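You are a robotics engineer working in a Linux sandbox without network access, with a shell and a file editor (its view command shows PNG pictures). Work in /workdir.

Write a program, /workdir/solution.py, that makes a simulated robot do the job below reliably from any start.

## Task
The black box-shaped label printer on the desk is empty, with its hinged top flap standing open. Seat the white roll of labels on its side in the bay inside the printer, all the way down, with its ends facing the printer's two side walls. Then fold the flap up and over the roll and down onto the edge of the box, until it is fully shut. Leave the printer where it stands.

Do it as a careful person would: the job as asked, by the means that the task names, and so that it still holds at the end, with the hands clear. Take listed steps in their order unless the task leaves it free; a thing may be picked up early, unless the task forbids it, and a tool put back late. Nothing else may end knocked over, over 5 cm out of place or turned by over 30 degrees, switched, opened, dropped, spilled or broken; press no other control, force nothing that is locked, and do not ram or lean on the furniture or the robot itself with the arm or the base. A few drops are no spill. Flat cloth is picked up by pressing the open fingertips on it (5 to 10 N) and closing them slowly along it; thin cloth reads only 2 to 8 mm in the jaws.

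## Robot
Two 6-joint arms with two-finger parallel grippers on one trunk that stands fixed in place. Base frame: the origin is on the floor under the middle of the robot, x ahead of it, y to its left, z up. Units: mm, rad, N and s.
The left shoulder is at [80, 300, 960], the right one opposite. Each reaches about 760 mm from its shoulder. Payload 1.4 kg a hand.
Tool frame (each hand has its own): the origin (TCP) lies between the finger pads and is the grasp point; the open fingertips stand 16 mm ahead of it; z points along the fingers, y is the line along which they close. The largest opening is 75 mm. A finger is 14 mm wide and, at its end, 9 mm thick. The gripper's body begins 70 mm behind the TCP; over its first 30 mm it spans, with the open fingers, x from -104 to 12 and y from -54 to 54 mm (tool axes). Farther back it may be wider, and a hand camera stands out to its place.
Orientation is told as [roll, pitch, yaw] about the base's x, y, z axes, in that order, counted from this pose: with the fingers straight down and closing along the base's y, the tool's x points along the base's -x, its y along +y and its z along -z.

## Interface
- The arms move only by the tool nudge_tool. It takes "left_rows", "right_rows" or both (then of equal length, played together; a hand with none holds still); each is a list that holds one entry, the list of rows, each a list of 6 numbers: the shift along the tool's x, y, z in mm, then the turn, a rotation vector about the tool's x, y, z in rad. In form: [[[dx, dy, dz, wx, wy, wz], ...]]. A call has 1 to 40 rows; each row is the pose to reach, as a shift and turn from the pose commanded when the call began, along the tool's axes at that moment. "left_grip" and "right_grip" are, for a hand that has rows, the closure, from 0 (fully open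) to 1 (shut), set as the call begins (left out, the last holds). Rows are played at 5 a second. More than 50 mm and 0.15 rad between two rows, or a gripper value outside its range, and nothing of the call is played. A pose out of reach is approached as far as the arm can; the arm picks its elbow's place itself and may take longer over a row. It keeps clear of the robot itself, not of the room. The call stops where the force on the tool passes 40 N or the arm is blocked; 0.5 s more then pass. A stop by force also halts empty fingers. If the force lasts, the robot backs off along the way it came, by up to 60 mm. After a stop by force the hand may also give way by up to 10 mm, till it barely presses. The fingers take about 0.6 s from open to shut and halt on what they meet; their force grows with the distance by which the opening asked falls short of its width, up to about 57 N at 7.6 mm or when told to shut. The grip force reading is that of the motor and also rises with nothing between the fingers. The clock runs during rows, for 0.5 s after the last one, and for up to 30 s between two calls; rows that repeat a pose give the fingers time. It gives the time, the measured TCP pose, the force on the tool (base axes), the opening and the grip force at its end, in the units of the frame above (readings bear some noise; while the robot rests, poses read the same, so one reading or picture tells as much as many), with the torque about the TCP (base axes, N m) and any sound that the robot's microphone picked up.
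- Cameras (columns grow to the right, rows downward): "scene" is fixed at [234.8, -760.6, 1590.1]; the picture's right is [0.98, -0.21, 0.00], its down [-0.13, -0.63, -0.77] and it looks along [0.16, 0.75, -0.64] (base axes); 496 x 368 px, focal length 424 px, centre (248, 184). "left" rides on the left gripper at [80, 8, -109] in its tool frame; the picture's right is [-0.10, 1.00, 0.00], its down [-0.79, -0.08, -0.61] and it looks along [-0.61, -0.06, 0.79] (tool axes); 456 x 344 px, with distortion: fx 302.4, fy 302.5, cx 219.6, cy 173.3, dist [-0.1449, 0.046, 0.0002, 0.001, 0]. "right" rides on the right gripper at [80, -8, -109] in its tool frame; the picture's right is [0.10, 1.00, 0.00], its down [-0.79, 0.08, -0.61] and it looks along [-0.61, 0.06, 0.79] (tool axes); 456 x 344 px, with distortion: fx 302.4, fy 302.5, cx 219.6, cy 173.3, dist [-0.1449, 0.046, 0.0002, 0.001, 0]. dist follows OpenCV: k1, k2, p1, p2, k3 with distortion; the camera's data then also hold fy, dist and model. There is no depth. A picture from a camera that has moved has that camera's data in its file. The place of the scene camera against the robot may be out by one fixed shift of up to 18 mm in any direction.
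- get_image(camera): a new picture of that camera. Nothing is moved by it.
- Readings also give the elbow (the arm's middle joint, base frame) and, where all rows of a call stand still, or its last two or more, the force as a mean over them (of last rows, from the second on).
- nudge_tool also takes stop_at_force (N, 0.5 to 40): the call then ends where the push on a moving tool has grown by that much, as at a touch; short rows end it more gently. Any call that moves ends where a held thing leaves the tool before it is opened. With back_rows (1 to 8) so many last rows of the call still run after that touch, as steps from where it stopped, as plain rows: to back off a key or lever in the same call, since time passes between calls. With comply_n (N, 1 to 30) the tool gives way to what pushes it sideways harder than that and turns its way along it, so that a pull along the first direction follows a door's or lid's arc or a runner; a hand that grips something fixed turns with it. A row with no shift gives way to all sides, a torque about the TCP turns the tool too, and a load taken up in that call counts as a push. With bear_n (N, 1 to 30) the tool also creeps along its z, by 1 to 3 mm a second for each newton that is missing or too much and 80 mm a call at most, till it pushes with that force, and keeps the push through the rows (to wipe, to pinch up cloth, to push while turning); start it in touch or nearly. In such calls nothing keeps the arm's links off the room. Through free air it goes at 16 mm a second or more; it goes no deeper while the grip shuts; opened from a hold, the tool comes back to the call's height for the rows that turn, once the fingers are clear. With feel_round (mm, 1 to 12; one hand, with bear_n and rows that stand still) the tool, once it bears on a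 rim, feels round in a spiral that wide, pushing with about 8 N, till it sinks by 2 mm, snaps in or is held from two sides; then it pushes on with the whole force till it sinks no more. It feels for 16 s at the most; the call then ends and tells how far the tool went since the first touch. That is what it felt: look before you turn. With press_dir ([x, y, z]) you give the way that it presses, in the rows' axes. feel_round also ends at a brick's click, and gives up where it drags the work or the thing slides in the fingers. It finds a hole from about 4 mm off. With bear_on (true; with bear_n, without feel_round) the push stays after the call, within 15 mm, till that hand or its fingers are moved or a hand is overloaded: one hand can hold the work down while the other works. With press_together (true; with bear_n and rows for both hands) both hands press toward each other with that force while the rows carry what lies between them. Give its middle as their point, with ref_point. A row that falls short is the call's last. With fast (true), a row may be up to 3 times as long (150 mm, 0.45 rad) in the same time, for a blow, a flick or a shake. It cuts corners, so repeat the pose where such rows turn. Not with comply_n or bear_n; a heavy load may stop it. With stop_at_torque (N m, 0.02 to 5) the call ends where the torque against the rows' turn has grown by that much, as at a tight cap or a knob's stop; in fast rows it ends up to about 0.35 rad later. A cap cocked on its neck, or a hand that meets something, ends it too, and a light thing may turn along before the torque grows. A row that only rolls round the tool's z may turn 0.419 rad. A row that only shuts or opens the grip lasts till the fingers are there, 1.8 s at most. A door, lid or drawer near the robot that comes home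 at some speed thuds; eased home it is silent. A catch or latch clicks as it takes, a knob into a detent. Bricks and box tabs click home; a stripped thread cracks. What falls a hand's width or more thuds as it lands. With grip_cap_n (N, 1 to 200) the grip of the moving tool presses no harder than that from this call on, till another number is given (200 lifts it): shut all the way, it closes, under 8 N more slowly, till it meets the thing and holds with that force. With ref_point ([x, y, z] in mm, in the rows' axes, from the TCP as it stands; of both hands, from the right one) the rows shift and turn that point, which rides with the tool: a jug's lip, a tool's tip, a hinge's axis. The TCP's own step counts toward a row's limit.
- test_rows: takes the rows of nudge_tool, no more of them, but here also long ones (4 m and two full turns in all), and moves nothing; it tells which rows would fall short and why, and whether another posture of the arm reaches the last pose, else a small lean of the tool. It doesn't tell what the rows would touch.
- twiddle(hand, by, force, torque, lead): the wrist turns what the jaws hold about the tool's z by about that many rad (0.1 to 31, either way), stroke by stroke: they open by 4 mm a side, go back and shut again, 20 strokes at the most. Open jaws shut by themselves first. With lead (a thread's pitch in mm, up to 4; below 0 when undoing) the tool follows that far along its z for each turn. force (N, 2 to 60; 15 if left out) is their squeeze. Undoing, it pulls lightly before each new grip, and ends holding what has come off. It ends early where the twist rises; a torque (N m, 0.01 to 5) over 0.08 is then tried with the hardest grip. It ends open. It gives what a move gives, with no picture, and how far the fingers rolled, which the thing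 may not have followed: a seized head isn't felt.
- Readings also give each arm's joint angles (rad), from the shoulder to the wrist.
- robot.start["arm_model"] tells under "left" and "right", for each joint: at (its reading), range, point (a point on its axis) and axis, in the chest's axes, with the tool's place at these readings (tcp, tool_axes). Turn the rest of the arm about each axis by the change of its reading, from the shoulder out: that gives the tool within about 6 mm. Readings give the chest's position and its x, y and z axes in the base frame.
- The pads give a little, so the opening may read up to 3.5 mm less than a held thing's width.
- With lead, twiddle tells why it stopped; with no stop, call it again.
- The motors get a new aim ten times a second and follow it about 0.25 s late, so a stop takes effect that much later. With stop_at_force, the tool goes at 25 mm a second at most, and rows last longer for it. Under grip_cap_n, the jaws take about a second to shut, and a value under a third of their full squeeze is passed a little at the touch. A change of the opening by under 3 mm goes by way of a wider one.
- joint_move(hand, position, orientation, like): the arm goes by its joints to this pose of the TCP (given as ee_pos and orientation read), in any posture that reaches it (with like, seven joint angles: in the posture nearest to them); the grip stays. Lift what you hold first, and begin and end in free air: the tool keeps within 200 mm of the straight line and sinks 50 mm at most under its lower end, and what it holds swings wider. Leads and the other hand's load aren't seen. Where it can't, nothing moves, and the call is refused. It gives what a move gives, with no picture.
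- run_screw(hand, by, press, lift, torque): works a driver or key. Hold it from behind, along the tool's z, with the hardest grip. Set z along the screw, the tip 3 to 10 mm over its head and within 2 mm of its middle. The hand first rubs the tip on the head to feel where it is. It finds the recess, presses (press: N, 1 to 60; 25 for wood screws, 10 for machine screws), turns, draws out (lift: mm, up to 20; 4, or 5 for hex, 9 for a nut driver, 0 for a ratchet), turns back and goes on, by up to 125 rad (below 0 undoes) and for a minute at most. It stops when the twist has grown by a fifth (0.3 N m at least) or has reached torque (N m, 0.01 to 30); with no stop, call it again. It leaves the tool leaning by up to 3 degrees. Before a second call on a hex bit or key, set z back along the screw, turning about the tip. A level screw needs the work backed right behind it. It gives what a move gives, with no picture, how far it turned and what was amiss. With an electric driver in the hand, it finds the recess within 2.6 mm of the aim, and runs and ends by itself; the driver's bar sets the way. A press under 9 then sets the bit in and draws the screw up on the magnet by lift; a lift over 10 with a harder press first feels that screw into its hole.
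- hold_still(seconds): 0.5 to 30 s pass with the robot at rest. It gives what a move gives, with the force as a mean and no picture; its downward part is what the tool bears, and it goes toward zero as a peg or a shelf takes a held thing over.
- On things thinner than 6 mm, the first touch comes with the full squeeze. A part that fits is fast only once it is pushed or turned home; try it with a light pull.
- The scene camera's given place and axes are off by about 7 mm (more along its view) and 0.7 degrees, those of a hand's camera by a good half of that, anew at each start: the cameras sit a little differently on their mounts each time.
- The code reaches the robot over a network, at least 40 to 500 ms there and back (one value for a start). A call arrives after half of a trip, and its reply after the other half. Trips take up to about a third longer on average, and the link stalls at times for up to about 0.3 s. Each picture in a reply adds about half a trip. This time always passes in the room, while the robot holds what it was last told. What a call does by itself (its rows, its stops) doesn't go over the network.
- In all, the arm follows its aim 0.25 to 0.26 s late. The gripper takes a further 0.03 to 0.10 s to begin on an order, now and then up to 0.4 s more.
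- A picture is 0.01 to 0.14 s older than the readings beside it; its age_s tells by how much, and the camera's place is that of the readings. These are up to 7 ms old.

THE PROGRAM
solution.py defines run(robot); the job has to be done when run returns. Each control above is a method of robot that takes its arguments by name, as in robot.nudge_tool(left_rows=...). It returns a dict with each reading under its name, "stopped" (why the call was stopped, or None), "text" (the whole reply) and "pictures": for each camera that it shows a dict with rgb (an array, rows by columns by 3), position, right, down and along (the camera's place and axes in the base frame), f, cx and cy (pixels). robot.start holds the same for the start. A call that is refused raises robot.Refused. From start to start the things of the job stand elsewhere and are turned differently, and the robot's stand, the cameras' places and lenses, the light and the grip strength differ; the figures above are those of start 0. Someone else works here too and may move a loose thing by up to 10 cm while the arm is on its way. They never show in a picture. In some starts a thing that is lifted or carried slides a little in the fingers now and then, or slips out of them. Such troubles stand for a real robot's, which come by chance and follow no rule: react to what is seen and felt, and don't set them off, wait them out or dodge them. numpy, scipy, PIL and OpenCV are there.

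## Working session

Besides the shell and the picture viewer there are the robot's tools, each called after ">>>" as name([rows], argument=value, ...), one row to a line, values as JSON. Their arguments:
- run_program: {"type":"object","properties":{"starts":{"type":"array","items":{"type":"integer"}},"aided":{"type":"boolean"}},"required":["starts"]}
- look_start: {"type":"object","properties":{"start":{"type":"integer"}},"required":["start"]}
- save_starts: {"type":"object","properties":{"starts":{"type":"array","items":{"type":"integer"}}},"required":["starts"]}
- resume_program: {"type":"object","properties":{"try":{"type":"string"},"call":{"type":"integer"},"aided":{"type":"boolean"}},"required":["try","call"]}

Start 0 reads:
time_s: 0.0
left_ee_pos: [397.2, 300.1, 885.3]
left_orientation: [-0.007, 0.0, -0.004]
left_wrist_force: [-0.3, 0.5, 0.5]
left_torque: [0.01, -0.01, -0.01]
left_grip_width: 75.1
left_grip_force: 0.1
left_joint angles: [-0.003, 0.468, 0.0, 1.625, 1.049, 1.564, -0.005]
left_elbow: [199.0, 298.5, 1196.9]
right_ee_pos: [305.9, -557.0, 886.9]
right_orientation: [-0.016, 0.0, -0.003]
right_wrist_force: [-1.0, 0.4, 0.7]
right_torque: [-0.03, -0.03, -0.01]
right_grip_width: 75.0
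right_grip_force: 0.1
right_joint angles: [-0.719, 0.48, 0.0, 1.6, 1.051, 1.583, -0.717]
right_elbow: [167.9, -394.5, 1194.8]
chest position: [0.1, -0.1, 960.2]
chest axes: [[1.0, 0.0, 0.0], [0.0, 1.0, 0.0], [0.0, 0.0, 1.0]]
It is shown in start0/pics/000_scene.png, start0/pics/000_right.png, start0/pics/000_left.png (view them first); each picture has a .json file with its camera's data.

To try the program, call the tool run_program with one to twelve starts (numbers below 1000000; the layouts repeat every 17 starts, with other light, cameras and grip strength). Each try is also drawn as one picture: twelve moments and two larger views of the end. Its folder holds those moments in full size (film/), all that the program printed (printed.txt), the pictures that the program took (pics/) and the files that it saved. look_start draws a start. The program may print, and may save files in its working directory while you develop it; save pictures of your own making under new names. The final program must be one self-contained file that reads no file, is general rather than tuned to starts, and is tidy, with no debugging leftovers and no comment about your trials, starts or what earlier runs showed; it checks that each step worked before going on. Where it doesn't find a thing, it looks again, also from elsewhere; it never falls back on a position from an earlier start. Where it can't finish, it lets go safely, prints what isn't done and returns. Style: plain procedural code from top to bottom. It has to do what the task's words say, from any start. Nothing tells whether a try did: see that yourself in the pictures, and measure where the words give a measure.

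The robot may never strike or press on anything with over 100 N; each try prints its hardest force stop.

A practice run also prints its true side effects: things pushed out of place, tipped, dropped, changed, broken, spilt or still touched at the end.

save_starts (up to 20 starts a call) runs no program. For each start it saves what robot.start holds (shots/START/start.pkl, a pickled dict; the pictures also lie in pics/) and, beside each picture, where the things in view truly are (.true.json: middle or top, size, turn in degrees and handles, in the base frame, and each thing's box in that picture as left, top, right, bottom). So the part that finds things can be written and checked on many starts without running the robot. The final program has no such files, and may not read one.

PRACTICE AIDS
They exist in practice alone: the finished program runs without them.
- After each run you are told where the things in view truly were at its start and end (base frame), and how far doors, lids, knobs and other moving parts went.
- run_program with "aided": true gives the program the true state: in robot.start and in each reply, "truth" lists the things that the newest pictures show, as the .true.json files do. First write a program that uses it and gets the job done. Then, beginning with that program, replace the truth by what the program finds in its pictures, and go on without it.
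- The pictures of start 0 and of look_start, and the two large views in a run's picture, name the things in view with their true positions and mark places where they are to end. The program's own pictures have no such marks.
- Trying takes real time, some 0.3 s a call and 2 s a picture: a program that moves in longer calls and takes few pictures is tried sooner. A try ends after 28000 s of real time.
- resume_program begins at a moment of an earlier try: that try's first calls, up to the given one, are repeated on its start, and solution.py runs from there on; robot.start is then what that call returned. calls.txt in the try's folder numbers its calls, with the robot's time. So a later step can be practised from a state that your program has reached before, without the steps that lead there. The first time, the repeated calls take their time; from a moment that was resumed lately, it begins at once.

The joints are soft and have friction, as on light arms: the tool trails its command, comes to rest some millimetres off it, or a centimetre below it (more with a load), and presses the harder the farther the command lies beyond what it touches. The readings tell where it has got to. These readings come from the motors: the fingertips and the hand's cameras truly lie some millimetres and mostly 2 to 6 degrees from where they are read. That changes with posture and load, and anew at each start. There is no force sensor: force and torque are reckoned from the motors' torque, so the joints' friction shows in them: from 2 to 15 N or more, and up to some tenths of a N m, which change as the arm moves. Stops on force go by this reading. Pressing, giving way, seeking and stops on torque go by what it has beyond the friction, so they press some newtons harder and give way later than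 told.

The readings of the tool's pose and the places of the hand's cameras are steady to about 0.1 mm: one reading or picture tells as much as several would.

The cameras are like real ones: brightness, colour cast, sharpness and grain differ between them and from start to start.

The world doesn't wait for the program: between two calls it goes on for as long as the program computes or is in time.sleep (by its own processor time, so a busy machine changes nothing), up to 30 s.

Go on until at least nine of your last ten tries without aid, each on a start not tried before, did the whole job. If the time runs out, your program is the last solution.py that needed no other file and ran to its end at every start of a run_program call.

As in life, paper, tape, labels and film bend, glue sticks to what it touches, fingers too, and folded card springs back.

```bash
cd /workdir; ls -laR . | head -50; cat start0/pics/*.json; nproc; free -g
```

```text
.:
total 16
drwxr-xr-x  4 agent agent 4096 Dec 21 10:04 .
drwxr-xr-x 22 root  root  4096 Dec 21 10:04 ..
drwxr-xr-x  2 agent agent 4096 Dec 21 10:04 pics
drwxr-xr-x  3 agent agent 4096 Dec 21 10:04 start0

./pics:
total 8
drwxr-xr-x 2 agent agent 4096 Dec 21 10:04 .
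drwxr-xr-x 4 agent agent 4096 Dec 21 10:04 ..

./start0:
total 12
drwxr-xr-x 3 agent agent 4096 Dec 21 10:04 .
drwxr-xr-x 4 agent agent 4096 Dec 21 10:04 ..
drwxr-xr-x 2 agent agent 4096 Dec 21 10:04 pics

./start0/pics:
total 628
drwxr-xr-x 2 agent agent   4096 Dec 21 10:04 .
drwxr-xr-x 3 agent agent   4096 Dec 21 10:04 ..
-rw-r--r-- 1 agent agent    270 Jan  1  1970 000_left.json
-rw-r--r-- 1 agent agent 171818 Jan  1  1970 000_left.png
-rw-r--r-- 1 agent agent    272 Jan  1  1970 000_right.json
-rw-r--r-- 1 agent agent 177508 Jan  1  1970 000_right.png
-rw-r--r-- 1 agent agent    197 Jan  1  1970 000_scene.json
-rw-r--r-- 1 agent agent 266397 Jan  1  1970 000_scene.png
{"position": [317.1, 309.3, 993.6], "right": [0.1002, 0.9949, -0.0062], "down": [0.7865, -0.0754, 0.613], "along": [0.6095, -0.0663, -0.79], "f": 302.4, "cx": 219.6, "cy": 173.3, "fy": 302.5, "dist": [-0.1449, 0.046, 0.0002, 0.001, 0], "model": "radial", "age_s": 0.032}{"position": [225.6, -563.0, 996.8], "right": [-0.0953, 0.9954, -0.0156], "down": [0.7879, 0.085, 0.6099], "along": [0.6084, 0.0458, -0.7923], "f": 302.4, "cx": 219.6, "cy": 173.3, "fy": 302.5, "dist": [-0.1449, 0.046, 0.0002, 0.001, 0], "model": "radial", "age_s": 0.033}{"position": [234.8, -760.6, 1590.1], "right": [0.9778, -0.2096, 0.0], "down": [-0.1343, -0.6266, -0.7677], "along": [0.1609, 0.7506, -0.6408], "f": 423.7, "cx": 248.0, "cy": 184.0, "age_s": 0.055}2
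               total        used        free      shared  buff/cache   available
Mem:               3           0           3           0           0           3
Swap:              0           0           0
```

View /workdir/start0/pics/000_scene.png

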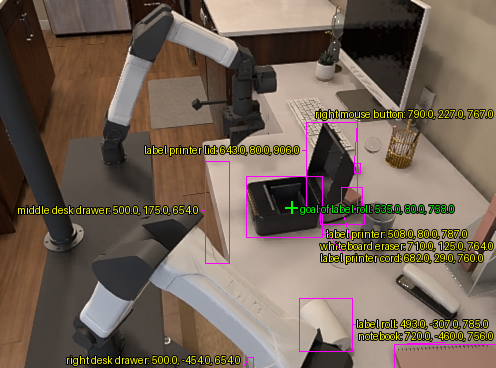

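View /workdir/start0/pics/000_right.png

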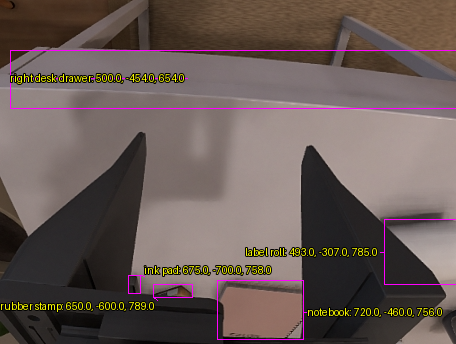

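View /workdir/start0/pics/000_left.png

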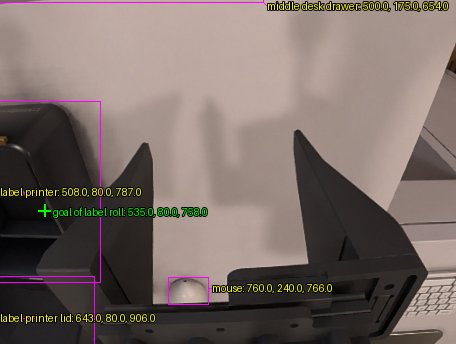

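>>> save_starts(starts=[0,1,2,3,4,5,6,7,8,9,10,11,12,13,14,15,16])

```text
shots/0: start.pkl, pics/000_scene.true.json, pics/000_right.true.json, pics/000_left.true.json
shots/1: start.pkl, pics/000_scene.true.json, pics/000_right.true.json, pics/000_left.true.json
shots/2: start.pkl, pics/000_scene.true.json, pics/000_right.true.json, pics/000_left.true.json
shots/3: start.pkl, pics/000_scene.true.json, pics/000_right.true.json, pics/000_left.true.json
shots/4: start.pkl, pics/000_scene.true.json, pics/000_right.true.json, pics/000_left.true.json
shots/5: start.pkl, pics/000_scene.true.json, pics/000_right.true.json, pics/000_left.true.json
shots/6: start.pkl, pics/000_scene.true.json, pics/000_right.true.json, pics/000_left.true.json
shots/7: start.pkl, pics/000_scene.true.json, pics/000_right.true.json, pics/000_left.true.json
shots/8: start.pkl, pics/000_scene.true.json, pics/000_right.true.json, pics/000_left.true.json
shots/9: start.pkl, pics/000_scene.true.json, pics/000_right.true.json, pics/000_left.true.json
shots/10: start.pkl, pics/000_scene.true.json, pics/000_right.true.json, pics/000_left.true.json
shots/11: start.pkl, pics/000_scene.true.json, pics/000_right.true.json, pics/000_left.true.json
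shots/12: start.pkl, pics/000_scene.true.json, pics/000_right.true.json, pics/000_left.true.json
shots/13: start.pkl, pics/000_scene.true.json, pics/000_right.true.json, pics/000_left.true.json
shots/14: start.pkl, pics/000_scene.true.json, pics/000_right.true.json, pics/000_left.true.json
shots/15: start.pkl, pics/000_scene.true.json, pics/000_right.true.json, pics/000_left.true.json
shots/16: start.pkl, pics/000_scene.true.json, pics/000_right.true.json, pics/000_left.true.json
```

>>> look_start(start=1)

```text
time_s: 0.0
left_ee_pos: [397.2, 298.2, 885.1]
left_orientation: [-0.002, -0.001, -0.009]
left_wrist_force: [-0.2, -0.3, -0.1]
left_torque: [0.0, 0.01, 0.03]
left_grip_width: 74.7
left_grip_force: 0.1
left_joint angles: [0.005, 0.466, 0.0, 1.627, 1.047, 1.569, -0.003]
left_elbow: [199.3, 299.6, 1194.2]
right_ee_pos: [397.2, -302.1, 884.2]
right_orientation: [-0.006, -0.002, 0.002]
right_wrist_force: [-0.1, -0.9, 0.5]
right_torque: [0.01, -0.04, 0.01]
right_grip_width: 75.2
right_grip_force: 0.1
right_joint angles: [-0.003, 0.466, 0.0, 1.63, 1.044, 1.576, -0.005]
right_elbow: [203.1, -299.1, 1196.2]
chest position: [-0.0, 0.0, 960.1]
chest axes: [[1.0, 0.0, 0.0], [0.0, 1.0, 0.0], [0.0, 0.0, 1.0]]
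pictures: runs/002_start1/pics/000_scene.png, runs/002_start1/pics/000_right.png, runs/002_start1/pics/000_left.png
```

```bash
cd /workdir; ls -R shots/0 runs; cat shots/0/pics/000_scene.true.json; echo; python3 -c "
import pickle,pprint
d=pickle.load(open('shots/0/start.pkl','rb'))
for k,v in d.items():
    if k=='pictures':
        for c,p in v.items():
            print(c,{a:(b if a!='rgb' else b.shape) for a,b in p.items()})
    else: print(k,':',v)
"; python3 -c "import cv2,scipy,numpy;print(cv2.__version__,scipy.__version__,numpy.__version__)"; pip list 2>/dev/null
```

```text
runs:
002_start1

runs/002_start1:
pics

runs/002_start1/pics:
000_left.json
000_left.png
000_right.json
000_right.png
000_scene.json
000_scene.png

shots/0:
pics
start.pkl

shots/0/pics:
000_left.json
000_left.png
000_left.true.json
000_right.json
000_right.png
000_right.true.json
000_scene.json
000_scene.png
000_scene.true.json
{"time_s": 0.0, "things": [{"name": "label roll", "centre": [493.0, -307.0, 785.0], "size": [100.0, 70.0, 70.0], "yaw": 100.0, "tilt": 0, "foot_top_z": [750.0, 820.0], "box": [299, 298, 352, 351]}, {"name": "label printer roll bay", "top": [535.0, 80.0, 758.0], "size": [106.0, 76.0], "yaw": -90.0}, {"name": "label printer lid", "centre": [643.0, 80.0, 906.0], "handles": [[637.0, 80.0, 1005.0]], "moves": "turns", "axis": [0.0, 1.0, 0.0], "pivot": [598.0, 80.0, 826.0], "now": 100.0, "shut_open": [0.0, 100.0], "box": [306, 122, 357, 208]}, {"name": "label printer", "centre": [508.0, 80.0, 787.0], "size": [150.0, 184.0, 75.0], "yaw": -90.0, "tilt": 0, "foot_top_z": [750.0, 825.0], "box": [246, 176, 322, 237]}, {"name": "middle desk drawer", "centre": [500.0, 175.0, 654.0], "handles": [[347.0, 175.0, 614.0]], "moves": "slides", "axis": [-1.0, 0.0, 0.0], "now": 0.0, "shut_open":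 [0.0, 320.0], "box": [205, 161, 229, 263]}, {"name": "right desk drawer", "centre": [500.0, -454.0, 654.0], "handles": [[347.0, -454.0, 614.0]], "moves": "slides", "axis": [-1.0, 0.0, 0.0], "now": 0.0, "shut_open": [0.0, 320.0], "box": [247, 357, 253, 368]}, {"name": "rubber stamp", "centre": [650.0, -600.0, 789.0], "size": [62.0, 32.0, 78.0], "yaw": -55.0, "tilt": 0, "foot_top_z": [750.0, 828.0], "handles": [[650.0, -600.0, 811.0]]}, {"name": "mouse", "centre": [760.0, 240.0, 766.0], "size": [59.0, 112.0, 33.0], "yaw": -90.0, "tilt": 0, "foot_top_z": [750.0, 783.0]}, {"name": "whiteboard eraser", "centre": [710.0, 125.0, 764.0], "size": [112.0, 50.0, 28.0], "yaw": -66.0, "tilt": 0, "foot_top_z": [750.0, 778.0], "box": [341, 187, 362, 209]}, {"name": "ink pad", "centre": [675.0, -700.0, 758.0], "size": [110.0, 144.0, 16.0], "yaw": -90.0, "tilt": 0, "foot_top_z": [750.0, 766.0]}, {"name": "label printer cord", "centre": [682.0, 29.0, 760.0], "corners": [[760.0, 20.0, 764.0], [760.0, 20.0, 764.0], [601.0, 40.0, 770.0], [608.0, 25.0, 758.0]], "top_z": 778.0, "box": [320, 208, 364, 224]}, {"name": "right mouse button", "centre": [790.0, 227.0, 767.0], "handles": [[786.0, 220.0, 772.0]], "moves": "slides", "axis": [0.0, 0.0, -1.0], "now": -0.0, "shut_open": [0.0, 1.0], "box": [354, 163, 360, 173]}, {"name": "notebook", "centre": [720.0, -460.0, 756.0], "size": [155.0, 210.0, 13.0], "yaw": -99.0, "tilt": 0, "foot_top_z": [750.0, 763.0], "box": [394, 344, 496, 368]}]}
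stopped : None
text : time_s: 0.0
left_ee_pos: [397.2, 300.1, 885.3]
left_orientation: [-0.007, 0.0, -0.004]
left_wrist_force: [-0.3, 0.5, 0.5]
left_torque: [0.01, -0.01, -0.01]
left_grip_width: 75.1
left_grip_force: 0.1
left_joint angles: [-0.003, 0.468, 0.0, 1.625, 1.049, 1.564, -0.005]
left_elbow: [199.0, 298.5, 1196.9]
right_ee_pos: [305.9, -557.0, 886.9]
right_orientation: [-0.016, 0.0, -0.003]
right_wrist_force: [-1.0, 0.4, 0.7]
right_torque: [-0.03, -0.03, -0.01]
right_grip_width: 75.0
right_grip_force: 0.1
right_joint angles: [-0.719, 0.48, 0.0, 1.6, 1.051, 1.583, -0.717]
right_elbow: [167.9, -394.5, 1194.8]
chest position: [0.1, -0.1, 960.2]
chest axes: [[1.0, 0.0, 0.0], [0.0, 1.0, 0.0], [0.0, 0.0, 1.0]]
time_s : 0.0
left_ee_pos : [397.2, 300.1, 885.3]
left_orientation : [-0.007, 0.0, -0.004]
left_wrist_force : [-0.3, 0.5, 0.5]
left_torque : [0.01, -0.01, -0.01]
left_grip_width : 75.1
left_grip_force : 0.1
left_joint angles : [-0.003, 0.468, 0.0, 1.625, 1.049, 1.564, -0.005]
left_elbow : [199.0, 298.5, 1196.9]
right_ee_pos : [305.9, -557.0, 886.9]
right_orientation : [-0.016, 0.0, -0.003]
right_wrist_force : [-1.0, 0.4, 0.7]
right_torque : [-0.03, -0.03, -0.01]
right_grip_width : 75.0
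right_grip_force : 0.1
right_joint angles : [-0.719, 0.48, 0.0, 1.6, 1.051, 1.583, -0.717]
right_elbow : [167.9, -394.5, 1194.8]
chest position : [0.1, -0.1, 960.2]
chest axes : [[1.0, 0.0, 0.0], [0.0, 1.0, 0.0], [0.0, 0.0, 1.0]]
scene {'position': array([ 234.8, -760.6, 1590.1]), 'right': array([ 0.9778, -0.2096,  0.    ]), 'down': array([-0.1343, -0.6266, -0.7677]), 'along': array([ 0.1609,  0.7506, -0.6408]), 'f': 423.7, 'cx': 248.0, 'cy': 184.0, 'age_s': 0.055, 'rgb': (368, 496, 3)}
right {'position': array([ 225.6, -563. ,  996.8]), 'right': array([-0.0953,  0.9954, -0.0156]), 'down': array([0.7879, 0.085 , 0.6099]), 'along': array([ 0.6084,  0.0458, -0.7923]), 'f': 302.4, 'cx': 219.6, 'cy': 173.3, 'fy': 302.5, 'dist': array([-0.1449,  0.046 ,  0.0002,  0.001 ,  0.    ]), 'model': 'radial', 'age_s': 0.033, 'rgb': (344, 456, 3)}
left {'position': array([317.1, 309.3, 993.6]), 'right': array([ 0.1002,  0.9949, -0.0062]), 'down': array([ 0.7865, -0.0754,  0.613 ]), 'along': array([ 0.6095, -0.0663, -0.79  ]), 'f': 302.4, 'cx': 219.6, 'cy': 173.3, 'fy': 302.5, 'dist': array([-0.1449,  0.046 ,  0.0002,  0.001 ,  0.    ]), 'model': 'radial', 'age_s': 0.032, 'rgb': (344, 456, 3)}
arm_model : {'left': {'at': [-0.00262, 0.46705, 0.0, 1.62577, 1.04807, 1.56399, -0.00541], 'range': [[-2.58309, 3.01942], [-1.53589, 2.05949], [0.0, 0.0], [0.03491, 3.05433], [-1.53589, 1.53589], [0.03491, 3.10669], [-2.05949, 2.05949]], 'point': [[60.0, 300.0, -40.9], [80.0, 300.0, 0.0], [80.0, 300.0, 0.0], [198.8, 300.3, 235.7], [441.1, 301.0, 165.6], [480.7, 301.1, 91.6], [441.2, 300.8, 56.3]], 'axis': [[0.0, 0.0, -1.0], [-0.0026, 1.0, 0.0], [0.0, 0.0, 0.0], [-0.0026, 1.0, 0.0], [-0.0026, 1.0, 0.0], [1.0, 0.0026, 0.0008], [-0.0008, 0.0067, 1.0]], 'slides': [False, False, False, False, False, False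, False], 'tcp': [397.3, 300.0, -74.7], 'tool_axes': [[-1.0, 0.0028, -0.0009], [0.0028, 1.0, -0.0067], [0.0008, -0.0067, -1.0]]}, 'right': {'at': [-0.71977, 0.47944, 0.0, 1.60047, 1.05139, 1.58354, -0.71716], 'range': [[-2.58309, 3.01942], [-1.53589, 2.05949], [0.0, 0.0], [0.03491, 3.05433], [-1.53589, 1.53589], [0.03491, 3.10669], [-2.05949, 2.05949]], 'point': [[60.0, -300.0, -40.9], [75.1, -313.2, 0.0], [75.1, -313.2, 0.0], [166.6, -393.5, 234.2], [349.5, -553.8, 167.2], [379.7, -580.3, 93.6], [350.0, -554.9, 57.9]], 'axis': [[0.0, 0.0, 1.0], [0.6593, 0.7519, 0.0], [0.0, 0.0, 0.0], [0.6593, 0.7519, 0.0], [0.6593, 0.7519, 0.0], [-0.7519, 0.6592, -0.0102], [-0.0007, -0.0163, -0.9999]], 'slides': [False, False, False, False, False, False, False], 'tcp': [305.9, -556.9, -73.1], 'tool_axes': [[-1.0, 0.0026, 0.0007], [0.0026, 0.9999, -0.0163], [-0.0007, -0.0163, -0.9999]]}}
4.12.0 1.16.1 2.3.5
```

View /workdir/runs/002_start1/pics/000_scene.png

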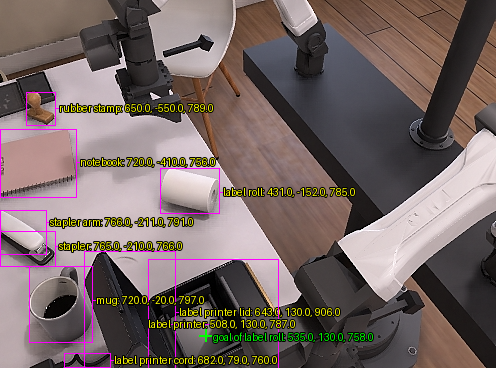

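```bash
cd /workdir; cat > /tmp/a.py <<'E'
import pickle,json,numpy as np,cv2,glob
for s in range(17):
    d=pickle.load(open(f'shots/{s}/start.pkl','rb'))
    T={}
    for f in glob.glob(f'shots/{s}/pics/*.true.json'):
        for t in json.load(open(f))['things']: T[t['name']]=t
    p=d['pictures']['scene']
    print(s,'cam',p['position'],p['along'],p['f'],p['rgb'].shape,'L',d['left_ee_pos'],'R',d['right_ee_pos'],d['chest position'])
    for n in ['label roll','label printer','label printer roll bay','label printer lid']:
        t=T.get(n)
        if t: t={k:v for k,v in t.items() if k not in('name','box','moves','shut_open')}
        print('    ',n,t)
    print('    ',[(n,t.get('centre')) for n,t in T.items() if not n.startswith('label') and 'drawer' not in n])
for cam in ['scene','left','right']:
    ims=[pickle.load(open(f'shots/{s}/start.pkl','rb'))['pictures'][cam]['rgb'][:,:,::-1].copy() for s in range(17)]
    for i,im in enumerate(ims): cv2.putText(im,str(i),(5,20),0,0.7,(0,255,255),2)
    ims.append(np.zeros_like(ims[0]))
    ims=[cv2.resize(i,ims[0].shape[1::-1]) for i in ims]
    for k in range(2):
        cv2.imwrite(f'/tmp/{cam}{k}.png',np.vstack([np.hstack(ims[k*9+r*3:k*9+r*3+3]) for r in range(3)]))
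E
python3 /tmp/a.py
```

```text
0 cam [ 234.8 -760.6 1590.1] [ 0.1609  0.7506 -0.6408] 423.7 (368, 496, 3) L [397.2, 300.1, 885.3] R [305.9, -557.0, 886.9] [0.1, -0.1, 960.2]
     label roll {'centre': [493.0, -307.0, 785.0], 'size': [100.0, 70.0, 70.0], 'yaw': 100.0, 'tilt': 0, 'foot_top_z': [750.0, 820.0]}
     label printer {'centre': [508.0, 80.0, 787.0], 'size': [150.0, 184.0, 75.0], 'yaw': -90.0, 'tilt': 0, 'foot_top_z': [750.0, 825.0]}
     label printer roll bay {'top': [535.0, 80.0, 758.0], 'size': [106.0, 76.0], 'yaw': -90.0}
     label printer lid {'centre': [643.0, 80.0, 906.0], 'handles': [[637.0, 80.0, 1005.0]], 'axis': [0.0, 1.0, 0.0], 'pivot': [598.0, 80.0, 826.0], 'now': 100.0}
     [('rubber stamp', [650.0, -600.0, 789.0]), ('mouse', [760.0, 240.0, 766.0]), ('whiteboard eraser', [710.0, 125.0, 764.0]), ('ink pad', [675.0, -700.0, 758.0]), ('right mouse button', [790.0, 227.0, 767.0]), ('notebook', [720.0, -460.0, 756.0])]
1 cam [ 639.3  463.5 1600. ] [-0.2921 -0.5552 -0.7787] 505.5 (368, 496, 3) L [397.2, 298.2, 885.1] R [397.2, -302.1, 884.2] [-0.0, 0.0, 960.1]
     label roll {'centre': [431.0, -152.0, 785.0], 'size': [100.0, 70.0, 70.0], 'yaw': 135.0, 'tilt': 0, 'foot_top_z': [750.0, 820.0]}
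     label printer {'centre': [508.0, 130.0, 787.0], 'size': [150.0, 184.0, 75.0], 'yaw': -90.0, 'tilt': 0, 'foot_top_z': [750.0, 825.0]}
     label printer roll bay {'top': [535.0, 130.0, 758.0], 'size': [106.0, 76.0], 'yaw': -90.0}
     label printer lid {'centre': [643.0, 130.0, 906.0], 'handles': [[637.0, 130.0, 1005.0]], 'axis': [0.0, 1.0, 0.0], 'pivot': [598.0, 130.0, 826.0], 'now': 100.0}
     [('whiteboard eraser', [710.0, 175.0, 764.0]), ('notebook', [720.0, -410.0, 756.0]), ('rubber stamp', [650.0, -550.0, 789.0]), ('mouse', [760.0, 290.0, 766.0]), ('stapler arm', [766.0, -211.0, 791.0]), ('stapler', [765.0, -210.0, 766.0]), ('left arrow key', [724.0, 565.0, 761.0]), ('mug', [720.0, -20.0, 797.0])]
2 cam [ 915.9 -350.3 1527.3] [-0.5869  0.4728 -0.6572] 493.7 (368, 496, 3) L [393.0, 298.5, 891.6] R [396.7, -298.4, 884.2] [-0.0, -0.1, 960.2]
     label roll {'centre': [423.0, -141.0, 785.0], 'size': [100.0, 70.0, 70.0], 'yaw': -161.0, 'tilt': 0, 'foot_top_z': [750.0, 820.0]}
     label printer {'centre': [508.0, 180.0, 787.0], 'size': [150.0, 184.0, 75.0], 'yaw': -90.0, 'tilt': 0, 'foot_top_z': [750.0, 825.0]}
     label printer roll bay {'top': [535.0, 180.0, 758.0], 'size': [106.0, 76.0], 'yaw': -90.0}
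     label printer lid {'centre': [643.0, 180.0, 906.0], 'handles': [[637.0, 180.0, 1005.0]], 'axis': [0.0, 1.0, 0.0], 'pivot': [598.0, 180.0, 826.0], 'now': 100.0}
     [('rubber stamp', [650.0, -500.0, 789.0]), ('whiteboard eraser', [710.0, 225.0, 764.0]), ('notebook', [720.0, -360.0, 756.0]), ('mouse', [760.0, 340.0, 766.0]), ('stapler arm', [766.0, -161.0, 791.0]), ('stapler', [765.0, -160.0, 766.0]), ('right mouse button', [790.0, 327.0, 767.0]), ('ink pad', [675.0, -600.0, 758.0])]
3 cam [ 897.6 -402.8 1470.5] [-0.5485  0.5033 -0.6677] 390.7 (368, 496, 3) L [397.9, 303.3, 886.3] R [398.0, -299.7, 885.2] [-0.1, -0.2, 960.0]
     label roll {'centre': [546.0, -181.0, 785.0], 'size': [100.0, 70.0, 70.0], 'yaw': -61.0, 'tilt': 0, 'foot_top_z': [750.0, 820.0]}
     label printer {'centre': [508.0, 80.0, 787.0], 'size': [150.0, 184.0, 75.0], 'yaw': -90.0, 'tilt': 0, 'foot_top_z': [750.0, 825.0]}
     label printer roll bay {'top': [535.0, 80.0, 758.0], 'size': [106.0, 76.0], 'yaw': -90.0}
     label printer lid {'centre': [643.0, 80.0, 906.0], 'handles': [[637.0, 80.0, 1005.0]], 'axis': [0.0, 1.0, 0.0], 'pivot': [598.0, 80.0, 826.0], 'now': 100.0}
     [('number pad clear key', [724.0, 391.0, 761.0]), ('number pad plus key', [744.0, 362.0, 761.0]), ('mouse', [760.0, 240.0, 766.0]), ('number pad dot key', [744.0, 381.0, 761.0]), ('whiteboard eraser', [710.0, 125.0, 764.0]), ('stapler arm', [766.0, -261.0, 791.0]), ('right arrow key', [724.0, 456.0, 761.0]), ('notebook', [720.0, -460.0, 756.0]), ('number pad zero key', [744.0, 410.0, 761.0]), ('down arrow key', [724.0, 476.0, 761.0])]
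4 cam [ 535.1  529.5 1586.9] [-0.0688 -0.6386 -0.7665] 505.5 (368, 496, 3) L [397.5, 299.6, 885.9] R [393.6, -297.4, 884.6] [-0.1, 0.1, 959.9]
     label roll {'centre': [601.0, -143.0, 785.0], 'size': [100.0, 70.0, 70.0], 'yaw': 117.0, 'tilt': 0, 'foot_top_z': [750.0, 820.0]}
     label printer {'centre': [558.0, 130.0, 787.0], 'size': [150.0, 184.0, 75.0], 'yaw': -90.0, 'tilt': 0, 'foot_top_z': [750.0, 825.0]}
     label printer roll bay {'top': [585.0, 130.0, 758.0], 'size': [106.0, 76.0], 'yaw': -90.0}
     label printer lid {'centre': [693.0, 130.0, 906.0], 'handles': [[687.0, 130.0, 1005.0]], 'axis': [0.0, 1.0, 0.0], 'pivot': [648.0, 130.0, 826.0], 'now': 100.0}
     [('whiteboard eraser', [760.0, 175.0, 764.0]), ('rubber stamp', [700.0, -550.0, 789.0]), ('notebook', [770.0, -410.0, 756.0]), ('stapler arm', [816.0, -211.0, 791.0])]
5 cam [ 510.5 -474.4 1639.9] [-0.1234  0.6297 -0.7669] 452.7 (368, 496, 3) L [398.4, 300.9, 885.4] R [396.1, -297.2, 884.2] [0.0, -0.2, 959.9]
     label roll {'centre': [450.0, -151.0, 785.0], 'size': [100.0, 70.0, 70.0], 'yaw': -17.0, 'tilt': 0, 'foot_top_z': [750.0, 820.0]}
     label printer {'centre': [458.0, 180.0, 787.0], 'size': [150.0, 184.0, 75.0], 'yaw': -90.0, 'tilt': 0, 'foot_top_z': [750.0, 825.0]}
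     label printer roll bay {'top': [485.0, 180.0, 758.0], 'size': [106.0, 76.0], 'yaw': -90.0}
     label printer lid {'centre': [593.0, 180.0, 906.0], 'handles': [[587.0, 180.0, 1005.0]], 'axis': [0.0, 1.0, 0.0], 'pivot': [548.0, 180.0, 826.0], 'now': 100.0}
     [('whiteboard eraser', [660.0, 225.0, 764.0]), ('rubber stamp', [600.0, -500.0, 789.0]), ('notebook', [670.0, -360.0, 756.0]), ('mouse', [710.0, 340.0, 766.0]), ('number pad clear key', [674.0, 491.0, 761.0]), ('number pad plus key', [694.0, 462.0, 761.0]), ('stapler arm', [716.0, -161.0, 791.0]), ('right mouse button', [740.0, 327.0, 767.0]), ('left mouse button', [740.0, 353.0, 767.0]), ('number pad dot key', [694.0, 481.0, 761.0])]
6 cam [ 184.4 -394.2 1659.1] [ 0.3023  0.6203 -0.7238] 476.0 (368, 496, 3) L [396.4, 298.5, 885.9] R [399.9, -300.6, 886.2] [-0.1, -0.0, 959.8]
     label roll {'centre': [493.0, -19.0, 785.0], 'size': [100.0, 70.0, 70.0], 'yaw': -43.0, 'tilt': 0, 'foot_top_z': [750.0, 820.0]}
     label printer {'centre': [558.0, 180.0, 787.0], 'size': [150.0, 184.0, 75.0], 'yaw': -90.0, 'tilt': 0, 'foot_top_z': [750.0, 825.0]}
     label printer roll bay {'top': [585.0, 180.0, 758.0], 'size': [106.0, 76.0], 'yaw': -90.0}
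     label printer lid {'centre': [693.0, 180.0, 906.0], 'handles': [[687.0, 180.0, 1005.0]], 'axis': [0.0, 1.0, 0.0], 'pivot': [648.0, 180.0, 826.0], 'now': 100.0}
     [('whiteboard eraser', [760.0, 225.0, 764.0]), ('notebook', [770.0, -360.0, 756.0]), ('mouse', [810.0, 340.0, 766.0]), ('number pad clear key', [774.0, 491.0, 761.0]), ('stapler arm', [816.0, -161.0, 791.0]), ('ink pad', [725.0, -600.0, 758.0])]
7 cam [ 938.9 -362.4 1460.4] [-0.6306  0.4904 -0.6015] 477.3 (368, 496, 3) L [398.3, 297.1, 884.9] R [395.9, -297.6, 884.4] [0.0, -0.0, 960.0]
     label roll {'centre': [437.0, -133.0, 785.0], 'size': [100.0, 70.0, 70.0], 'yaw': -127.0, 'tilt': 0, 'foot_top_z': [750.0, 820.0]}
     label printer {'centre': [508.0, 130.0, 787.0], 'size': [150.0, 184.0, 75.0], 'yaw': -90.0, 'tilt': 0, 'foot_top_z': [750.0, 825.0]}
     label printer roll bay {'top': [535.0, 130.0, 758.0], 'size': [106.0, 76.0], 'yaw': -90.0}
     label printer lid {'centre': [643.0, 130.0, 906.0], 'handles': [[637.0, 130.0, 1005.0]], 'axis': [0.0, 1.0, 0.0], 'pivot': [598.0, 130.0, 826.0], 'now': 100.0}
     [('whiteboard eraser', [710.0, 175.0, 764.0]), ('notebook', [720.0, -410.0, 756.0]), ('mouse', [760.0, 290.0, 766.0]), ('rubber stamp', [650.0, -550.0, 789.0]), ('stapler arm', [766.0, -211.0, 791.0]), ('stapler', [765.0, -210.0, 766.0]), ('right mouse button', [790.0, 277.0, 767.0]), ('mug', [720.0, -20.0, 797.0])]
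8 cam [ 674.9  403.1 1628.7] [-0.3545 -0.4695 -0.8086] 502.5 (368, 496, 3) L [398.1, 298.3, 885.7] R [398.2, -300.7, 884.4] [-0.0, 0.0, 960.1]
     label roll {'centre': [492.0, -188.0, 785.0], 'size': [100.0, 70.0, 70.0], 'yaw': 88.0, 'tilt': 0, 'foot_top_z': [750.0, 820.0]}
     label printer {'centre': [508.0, 130.0, 787.0], 'size': [150.0, 184.0, 75.0], 'yaw': -90.0, 'tilt': 0, 'foot_top_z': [750.0, 825.0]}
     label printer roll bay {'top': [535.0, 130.0, 758.0], 'size': [106.0, 76.0], 'yaw': -90.0}
     label printer lid {'centre': [643.0, 130.0, 906.0], 'handles': [[637.0, 130.0, 1005.0]], 'axis': [0.0, 1.0, 0.0], 'pivot': [598.0, 130.0, 826.0], 'now': 100.0}
     [('whiteboard eraser', [710.0, 175.0, 764.0]), ('notebook', [720.0, -410.0, 756.0]), ('rubber stamp', [650.0, -550.0, 789.0]), ('stapler arm', [766.0, -211.0, 791.0]), ('stapler', [765.0, -210.0, 766.0]), ('left arrow key', [724.0, 565.0, 761.0]), ('mug', [720.0, -20.0, 797.0])]
9 cam [ 168.8  400.  1623.3] [ 0.4361 -0.4696 -0.7676] 505.5 (368, 496, 3) L [398.1, 300.1, 894.7] R [400.3, -300.6, 889.9] [0.0, 0.0, 960.0]
     label roll {'centre': [566.0, -41.0, 785.0], 'size': [100.0, 70.0, 70.0], 'yaw': -156.0, 'tilt': 0, 'foot_top_z': [750.0, 820.0]}
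     label printer {'centre': [558.0, 130.0, 787.0], 'size': [150.0, 184.0, 75.0], 'yaw': -90.0, 'tilt': 0, 'foot_top_z': [750.0, 825.0]}
     label printer roll bay None
     label printer lid {'centre': [693.0, 130.0, 906.0], 'handles': [[687.0, 130.0, 1005.0]], 'axis': [0.0, 1.0, 0.0], 'pivot': [648.0, 130.0, 826.0], 'now': 100.0}
     [('whiteboard eraser', [760.0, 175.0, 764.0]), ('rubber stamp', [700.0, -550.0, 789.0]), ('notebook', [770.0, -410.0, 756.0]), ('mouse', [810.0, 290.0, 766.0]), ('number pad clear key', [774.0, 441.0, 761.0]), ('number pad plus key', [794.0, 412.0, 761.0]), ('stapler arm', [816.0, -211.0, 791.0]), ('stapler', [815.0, -210.0, 766.0])]
10 cam [ 822.5  468.5 1464.4] [-0.5257 -0.5703 -0.6312] 505.5 (368, 496, 3) L [398.1, 303.2, 885.8] R [397.7, -299.3, 884.6] [-0.0, -0.0, 960.1]
     label roll {'centre': [421.0, -234.0, 785.0], 'size': [100.0, 70.0, 70.0], 'yaw': -157.0, 'tilt': 0, 'foot_top_z': [750.0, 820.0]}
     label printer {'centre': [508.0, 80.0, 787.0], 'size': [150.0, 184.0, 75.0], 'yaw': -90.0, 'tilt': 0, 'foot_top_z': [750.0, 825.0]}
     label printer roll bay {'top': [535.0, 80.0, 758.0], 'size': [106.0, 76.0], 'yaw': -90.0}
     label printer lid {'centre': [643.0, 80.0, 906.0], 'handles': [[637.0, 80.0, 1005.0]], 'axis': [0.0, 1.0, 0.0], 'pivot': [598.0, 80.0, 826.0], 'now': 100.0}
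     [('number pad clear key', [724.0, 391.0, 761.0]), ('mouse', [760.0, 240.0, 766.0]), ('whiteboard eraser', [710.0, 125.0, 764.0]), ('stapler arm', [766.0, -261.0, 791.0]), ('notebook', [720.0, -460.0, 756.0]), ('stapler', [765.0, -260.0, 766.0]), ('rubber stamp', [650.0, -600.0, 789.0]), ('left mouse button', [790.0, 253.0, 767.0]), ('right mouse button', [790.0, 227.0, 767.0])]
11 cam [ 689.9  441.9 1616.8] [-0.2952 -0.5273 -0.7968] 505.5 (368, 496, 3) L [398.0, 299.9, 886.1] R [398.3, -299.7, 885.3] [0.1, -0.2, 959.8]
     label roll {'centre': [470.0, -133.0, 785.0], 'size': [100.0, 70.0, 70.0], 'yaw': 146.0, 'tilt': 0, 'foot_top_z': [750.0, 820.0]}
     label printer {'centre': [558.0, 130.0, 787.0], 'size': [150.0, 184.0, 75.0], 'yaw': -90.0, 'tilt': 0, 'foot_top_z': [750.0, 825.0]}
     label printer roll bay {'top': [585.0, 130.0, 758.0], 'size': [106.0, 76.0], 'yaw': -90.0}
     label printer lid {'centre': [693.0, 130.0, 906.0], 'handles': [[687.0, 130.0, 1005.0]], 'axis': [0.0, 1.0, 0.0], 'pivot': [648.0, 130.0, 826.0], 'now': 100.0}
     [('whiteboard eraser', [760.0, 175.0, 764.0]), ('rubber stamp', [700.0, -550.0, 789.0]), ('notebook', [770.0, -410.0, 756.0]), ('stapler arm', [816.0, -211.0, 791.0]), ('stapler', [815.0, -210.0, 766.0])]
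12 cam [ 967.6   98.2 1581.8] [-0.6829 -0.0797 -0.7262] 505.5 (368, 496, 3) L [397.8, 298.5, 885.3] R [397.1, -302.6, 884.4] [0.0, 0.1, 960.0]
     label roll {'centre': [438.0, -136.0, 785.0], 'size': [100.0, 70.0, 70.0], 'yaw': 79.0, 'tilt': 0, 'foot_top_z': [750.0, 820.0]}
     label printer {'centre': [508.0, 180.0, 787.0], 'size': [150.0, 184.0, 75.0], 'yaw': -90.0, 'tilt': 0, 'foot_top_z': [750.0, 825.0]}
     label printer roll bay None
     label printer lid {'centre': [643.0, 180.0, 906.0], 'handles': [[637.0, 180.0, 1005.0]], 'axis': [0.0, 1.0, 0.0], 'pivot': [598.0, 180.0, 826.0], 'now': 100.0}
     [('whiteboard eraser', [710.0, 225.0, 764.0]), ('notebook', [720.0, -360.0, 756.0]), ('mouse', [760.0, 340.0, 766.0]), ('stapler arm', [766.0, -161.0, 791.0]), ('ink pad', [675.0, -600.0, 758.0]), ('stapler', [765.0, -160.0, 766.0]), ('mug', [720.0, 30.0, 797.0])]
13 cam [ 911.2 -178.6 1536.3] [-0.6563  0.2444 -0.7138] 458.8 (368, 496, 3) L [399.6, 299.4, 892.4] R [399.8, -297.6, 885.1] [0.2, -0.1, 960.0]
     label roll {'centre': [446.0, -205.0, 785.0], 'size': [100.0, 70.0, 70.0], 'yaw': 28.0, 'tilt': 0, 'foot_top_z': [750.0, 820.0]}
     label printer {'centre': [458.0, 130.0, 787.0], 'size': [150.0, 184.0, 75.0], 'yaw': -90.0, 'tilt': 0, 'foot_top_z': [750.0, 825.0]}
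     label printer roll bay {'top': [485.0, 130.0, 758.0], 'size': [106.0, 76.0], 'yaw': -90.0}
     label printer lid {'centre': [593.0, 130.0, 906.0], 'handles': [[587.0, 130.0, 1005.0]], 'axis': [0.0, 1.0, 0.0], 'pivot': [548.0, 130.0, 826.0], 'now': 100.0}
     [('whiteboard eraser', [660.0, 175.0, 764.0]), ('notebook', [670.0, -410.0, 756.0]), ('mouse', [710.0, 290.0, 766.0]), ('rubber stamp', [600.0, -550.0, 789.0]), ('stapler arm', [716.0, -211.0, 791.0]), ('stapler', [715.0, -210.0, 766.0]), ('left mouse button', [740.0, 303.0, 767.0]), ('right mouse button', [740.0, 277.0, 767.0]), ('mug', [670.0, -20.0, 797.0]), ('ink pad', [625.0, -650.0, 758.0])]
14 cam [ 524.   570.3 1550.4] [-0.0515 -0.6788 -0.7325] 505.5 (368, 496, 3) L [397.5, 297.4, 885.5] R [393.7, -300.5, 884.8] [-0.2, -0.0, 960.1]
     label roll {'centre': [455.0, -95.0, 785.0], 'size': [100.0, 70.0, 70.0], 'yaw': 40.0, 'tilt': 0, 'foot_top_z': [750.0, 820.0]}
     label printer {'centre': [558.0, 130.0, 787.0], 'size': [150.0, 184.0, 75.0], 'yaw': -90.0, 'tilt': 0, 'foot_top_z': [750.0, 825.0]}
     label printer roll bay {'top': [585.0, 130.0, 758.0], 'size': [106.0, 76.0], 'yaw': -90.0}
     label printer lid {'centre': [693.0, 130.0, 906.0], 'handles': [[687.0, 130.0, 1005.0]], 'axis': [0.0, 1.0, 0.0], 'pivot': [648.0, 130.0, 826.0], 'now': 100.0}
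     [('whiteboard eraser', [760.0, 175.0, 764.0]), ('rubber stamp', [700.0, -550.0, 789.0]), ('notebook', [770.0, -410.0, 756.0]), ('stapler arm', [816.0, -211.0, 791.0])]
15 cam [ 869.1 -437.2 1476. ] [-0.5466  0.5636 -0.6193] 468.6 (368, 496, 3) L [398.1, 297.3, 885.3] R [397.2, -302.6, 884.3] [0.0, 0.1, 960.2]
     label roll {'centre': [430.0, -148.0, 785.0], 'size': [100.0, 70.0, 70.0], 'yaw': -107.0, 'tilt': 0, 'foot_top_z': [750.0, 820.0]}
     label printer {'centre': [508.0, 130.0, 787.0], 'size': [150.0, 184.0, 75.0], 'yaw': -90.0, 'tilt': 0, 'foot_top_z': [750.0, 825.0]}
     label printer roll bay {'top': [535.0, 130.0, 758.0], 'size': [106.0, 76.0], 'yaw': -90.0}
     label printer lid {'centre': [643.0, 130.0, 906.0], 'handles': [[637.0, 130.0, 1005.0]], 'axis': [0.0, 1.0, 0.0], 'pivot': [598.0, 130.0, 826.0], 'now': 100.0}
     [('whiteboard eraser', [710.0, 175.0, 764.0]), ('notebook', [720.0, -410.0, 756.0]), ('rubber stamp', [650.0, -550.0, 789.0]), ('mouse', [760.0, 290.0, 766.0]), ('number pad clear key', [724.0, 441.0, 761.0]), ('number pad plus key', [744.0, 412.0, 761.0]), ('stapler arm', [766.0, -211.0, 791.0]), ('number pad dot key', [744.0, 431.0, 761.0])]
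16 cam [ 709.7  426.8 1627.2] [-0.4109 -0.4489 -0.7935] 457.2 (368, 496, 3) L [397.5, 300.9, 886.5] R [393.9, -299.7, 885.5] [-0.1, 0.1, 960.0]
     label roll {'centre': [390.0, -136.0, 785.0], 'size': [100.0, 70.0, 70.0], 'yaw': -83.0, 'tilt': 0, 'foot_top_z': [750.0, 820.0]}
     label printer {'centre': [508.0, 180.0, 787.0], 'size': [150.0, 184.0, 75.0], 'yaw': -90.0, 'tilt': 0, 'foot_top_z': [750.0, 825.0]}
     label printer roll bay {'top': [535.0, 180.0, 758.0], 'size': [106.0, 76.0], 'yaw': -90.0}
     label printer lid {'centre': [643.0, 180.0, 906.0], 'handles': [[637.0, 180.0, 1005.0]], 'axis': [0.0, 1.0, 0.0], 'pivot': [598.0, 180.0, 826.0], 'now': 100.0}
     [('rubber stamp', [650.0, -500.0, 789.0]), ('whiteboard eraser', [710.0, 225.0, 764.0]), ('notebook', [720.0, -360.0, 756.0]), ('stapler arm', [766.0, -161.0, 791.0]), ('stapler', [765.0, -160.0, 766.0]), ('ink pad', [675.0, -600.0, 758.0]), ('mug', [720.0, 30.0, 797.0]), ('right arrow key', [724.0, 556.0, 761.0])]
```

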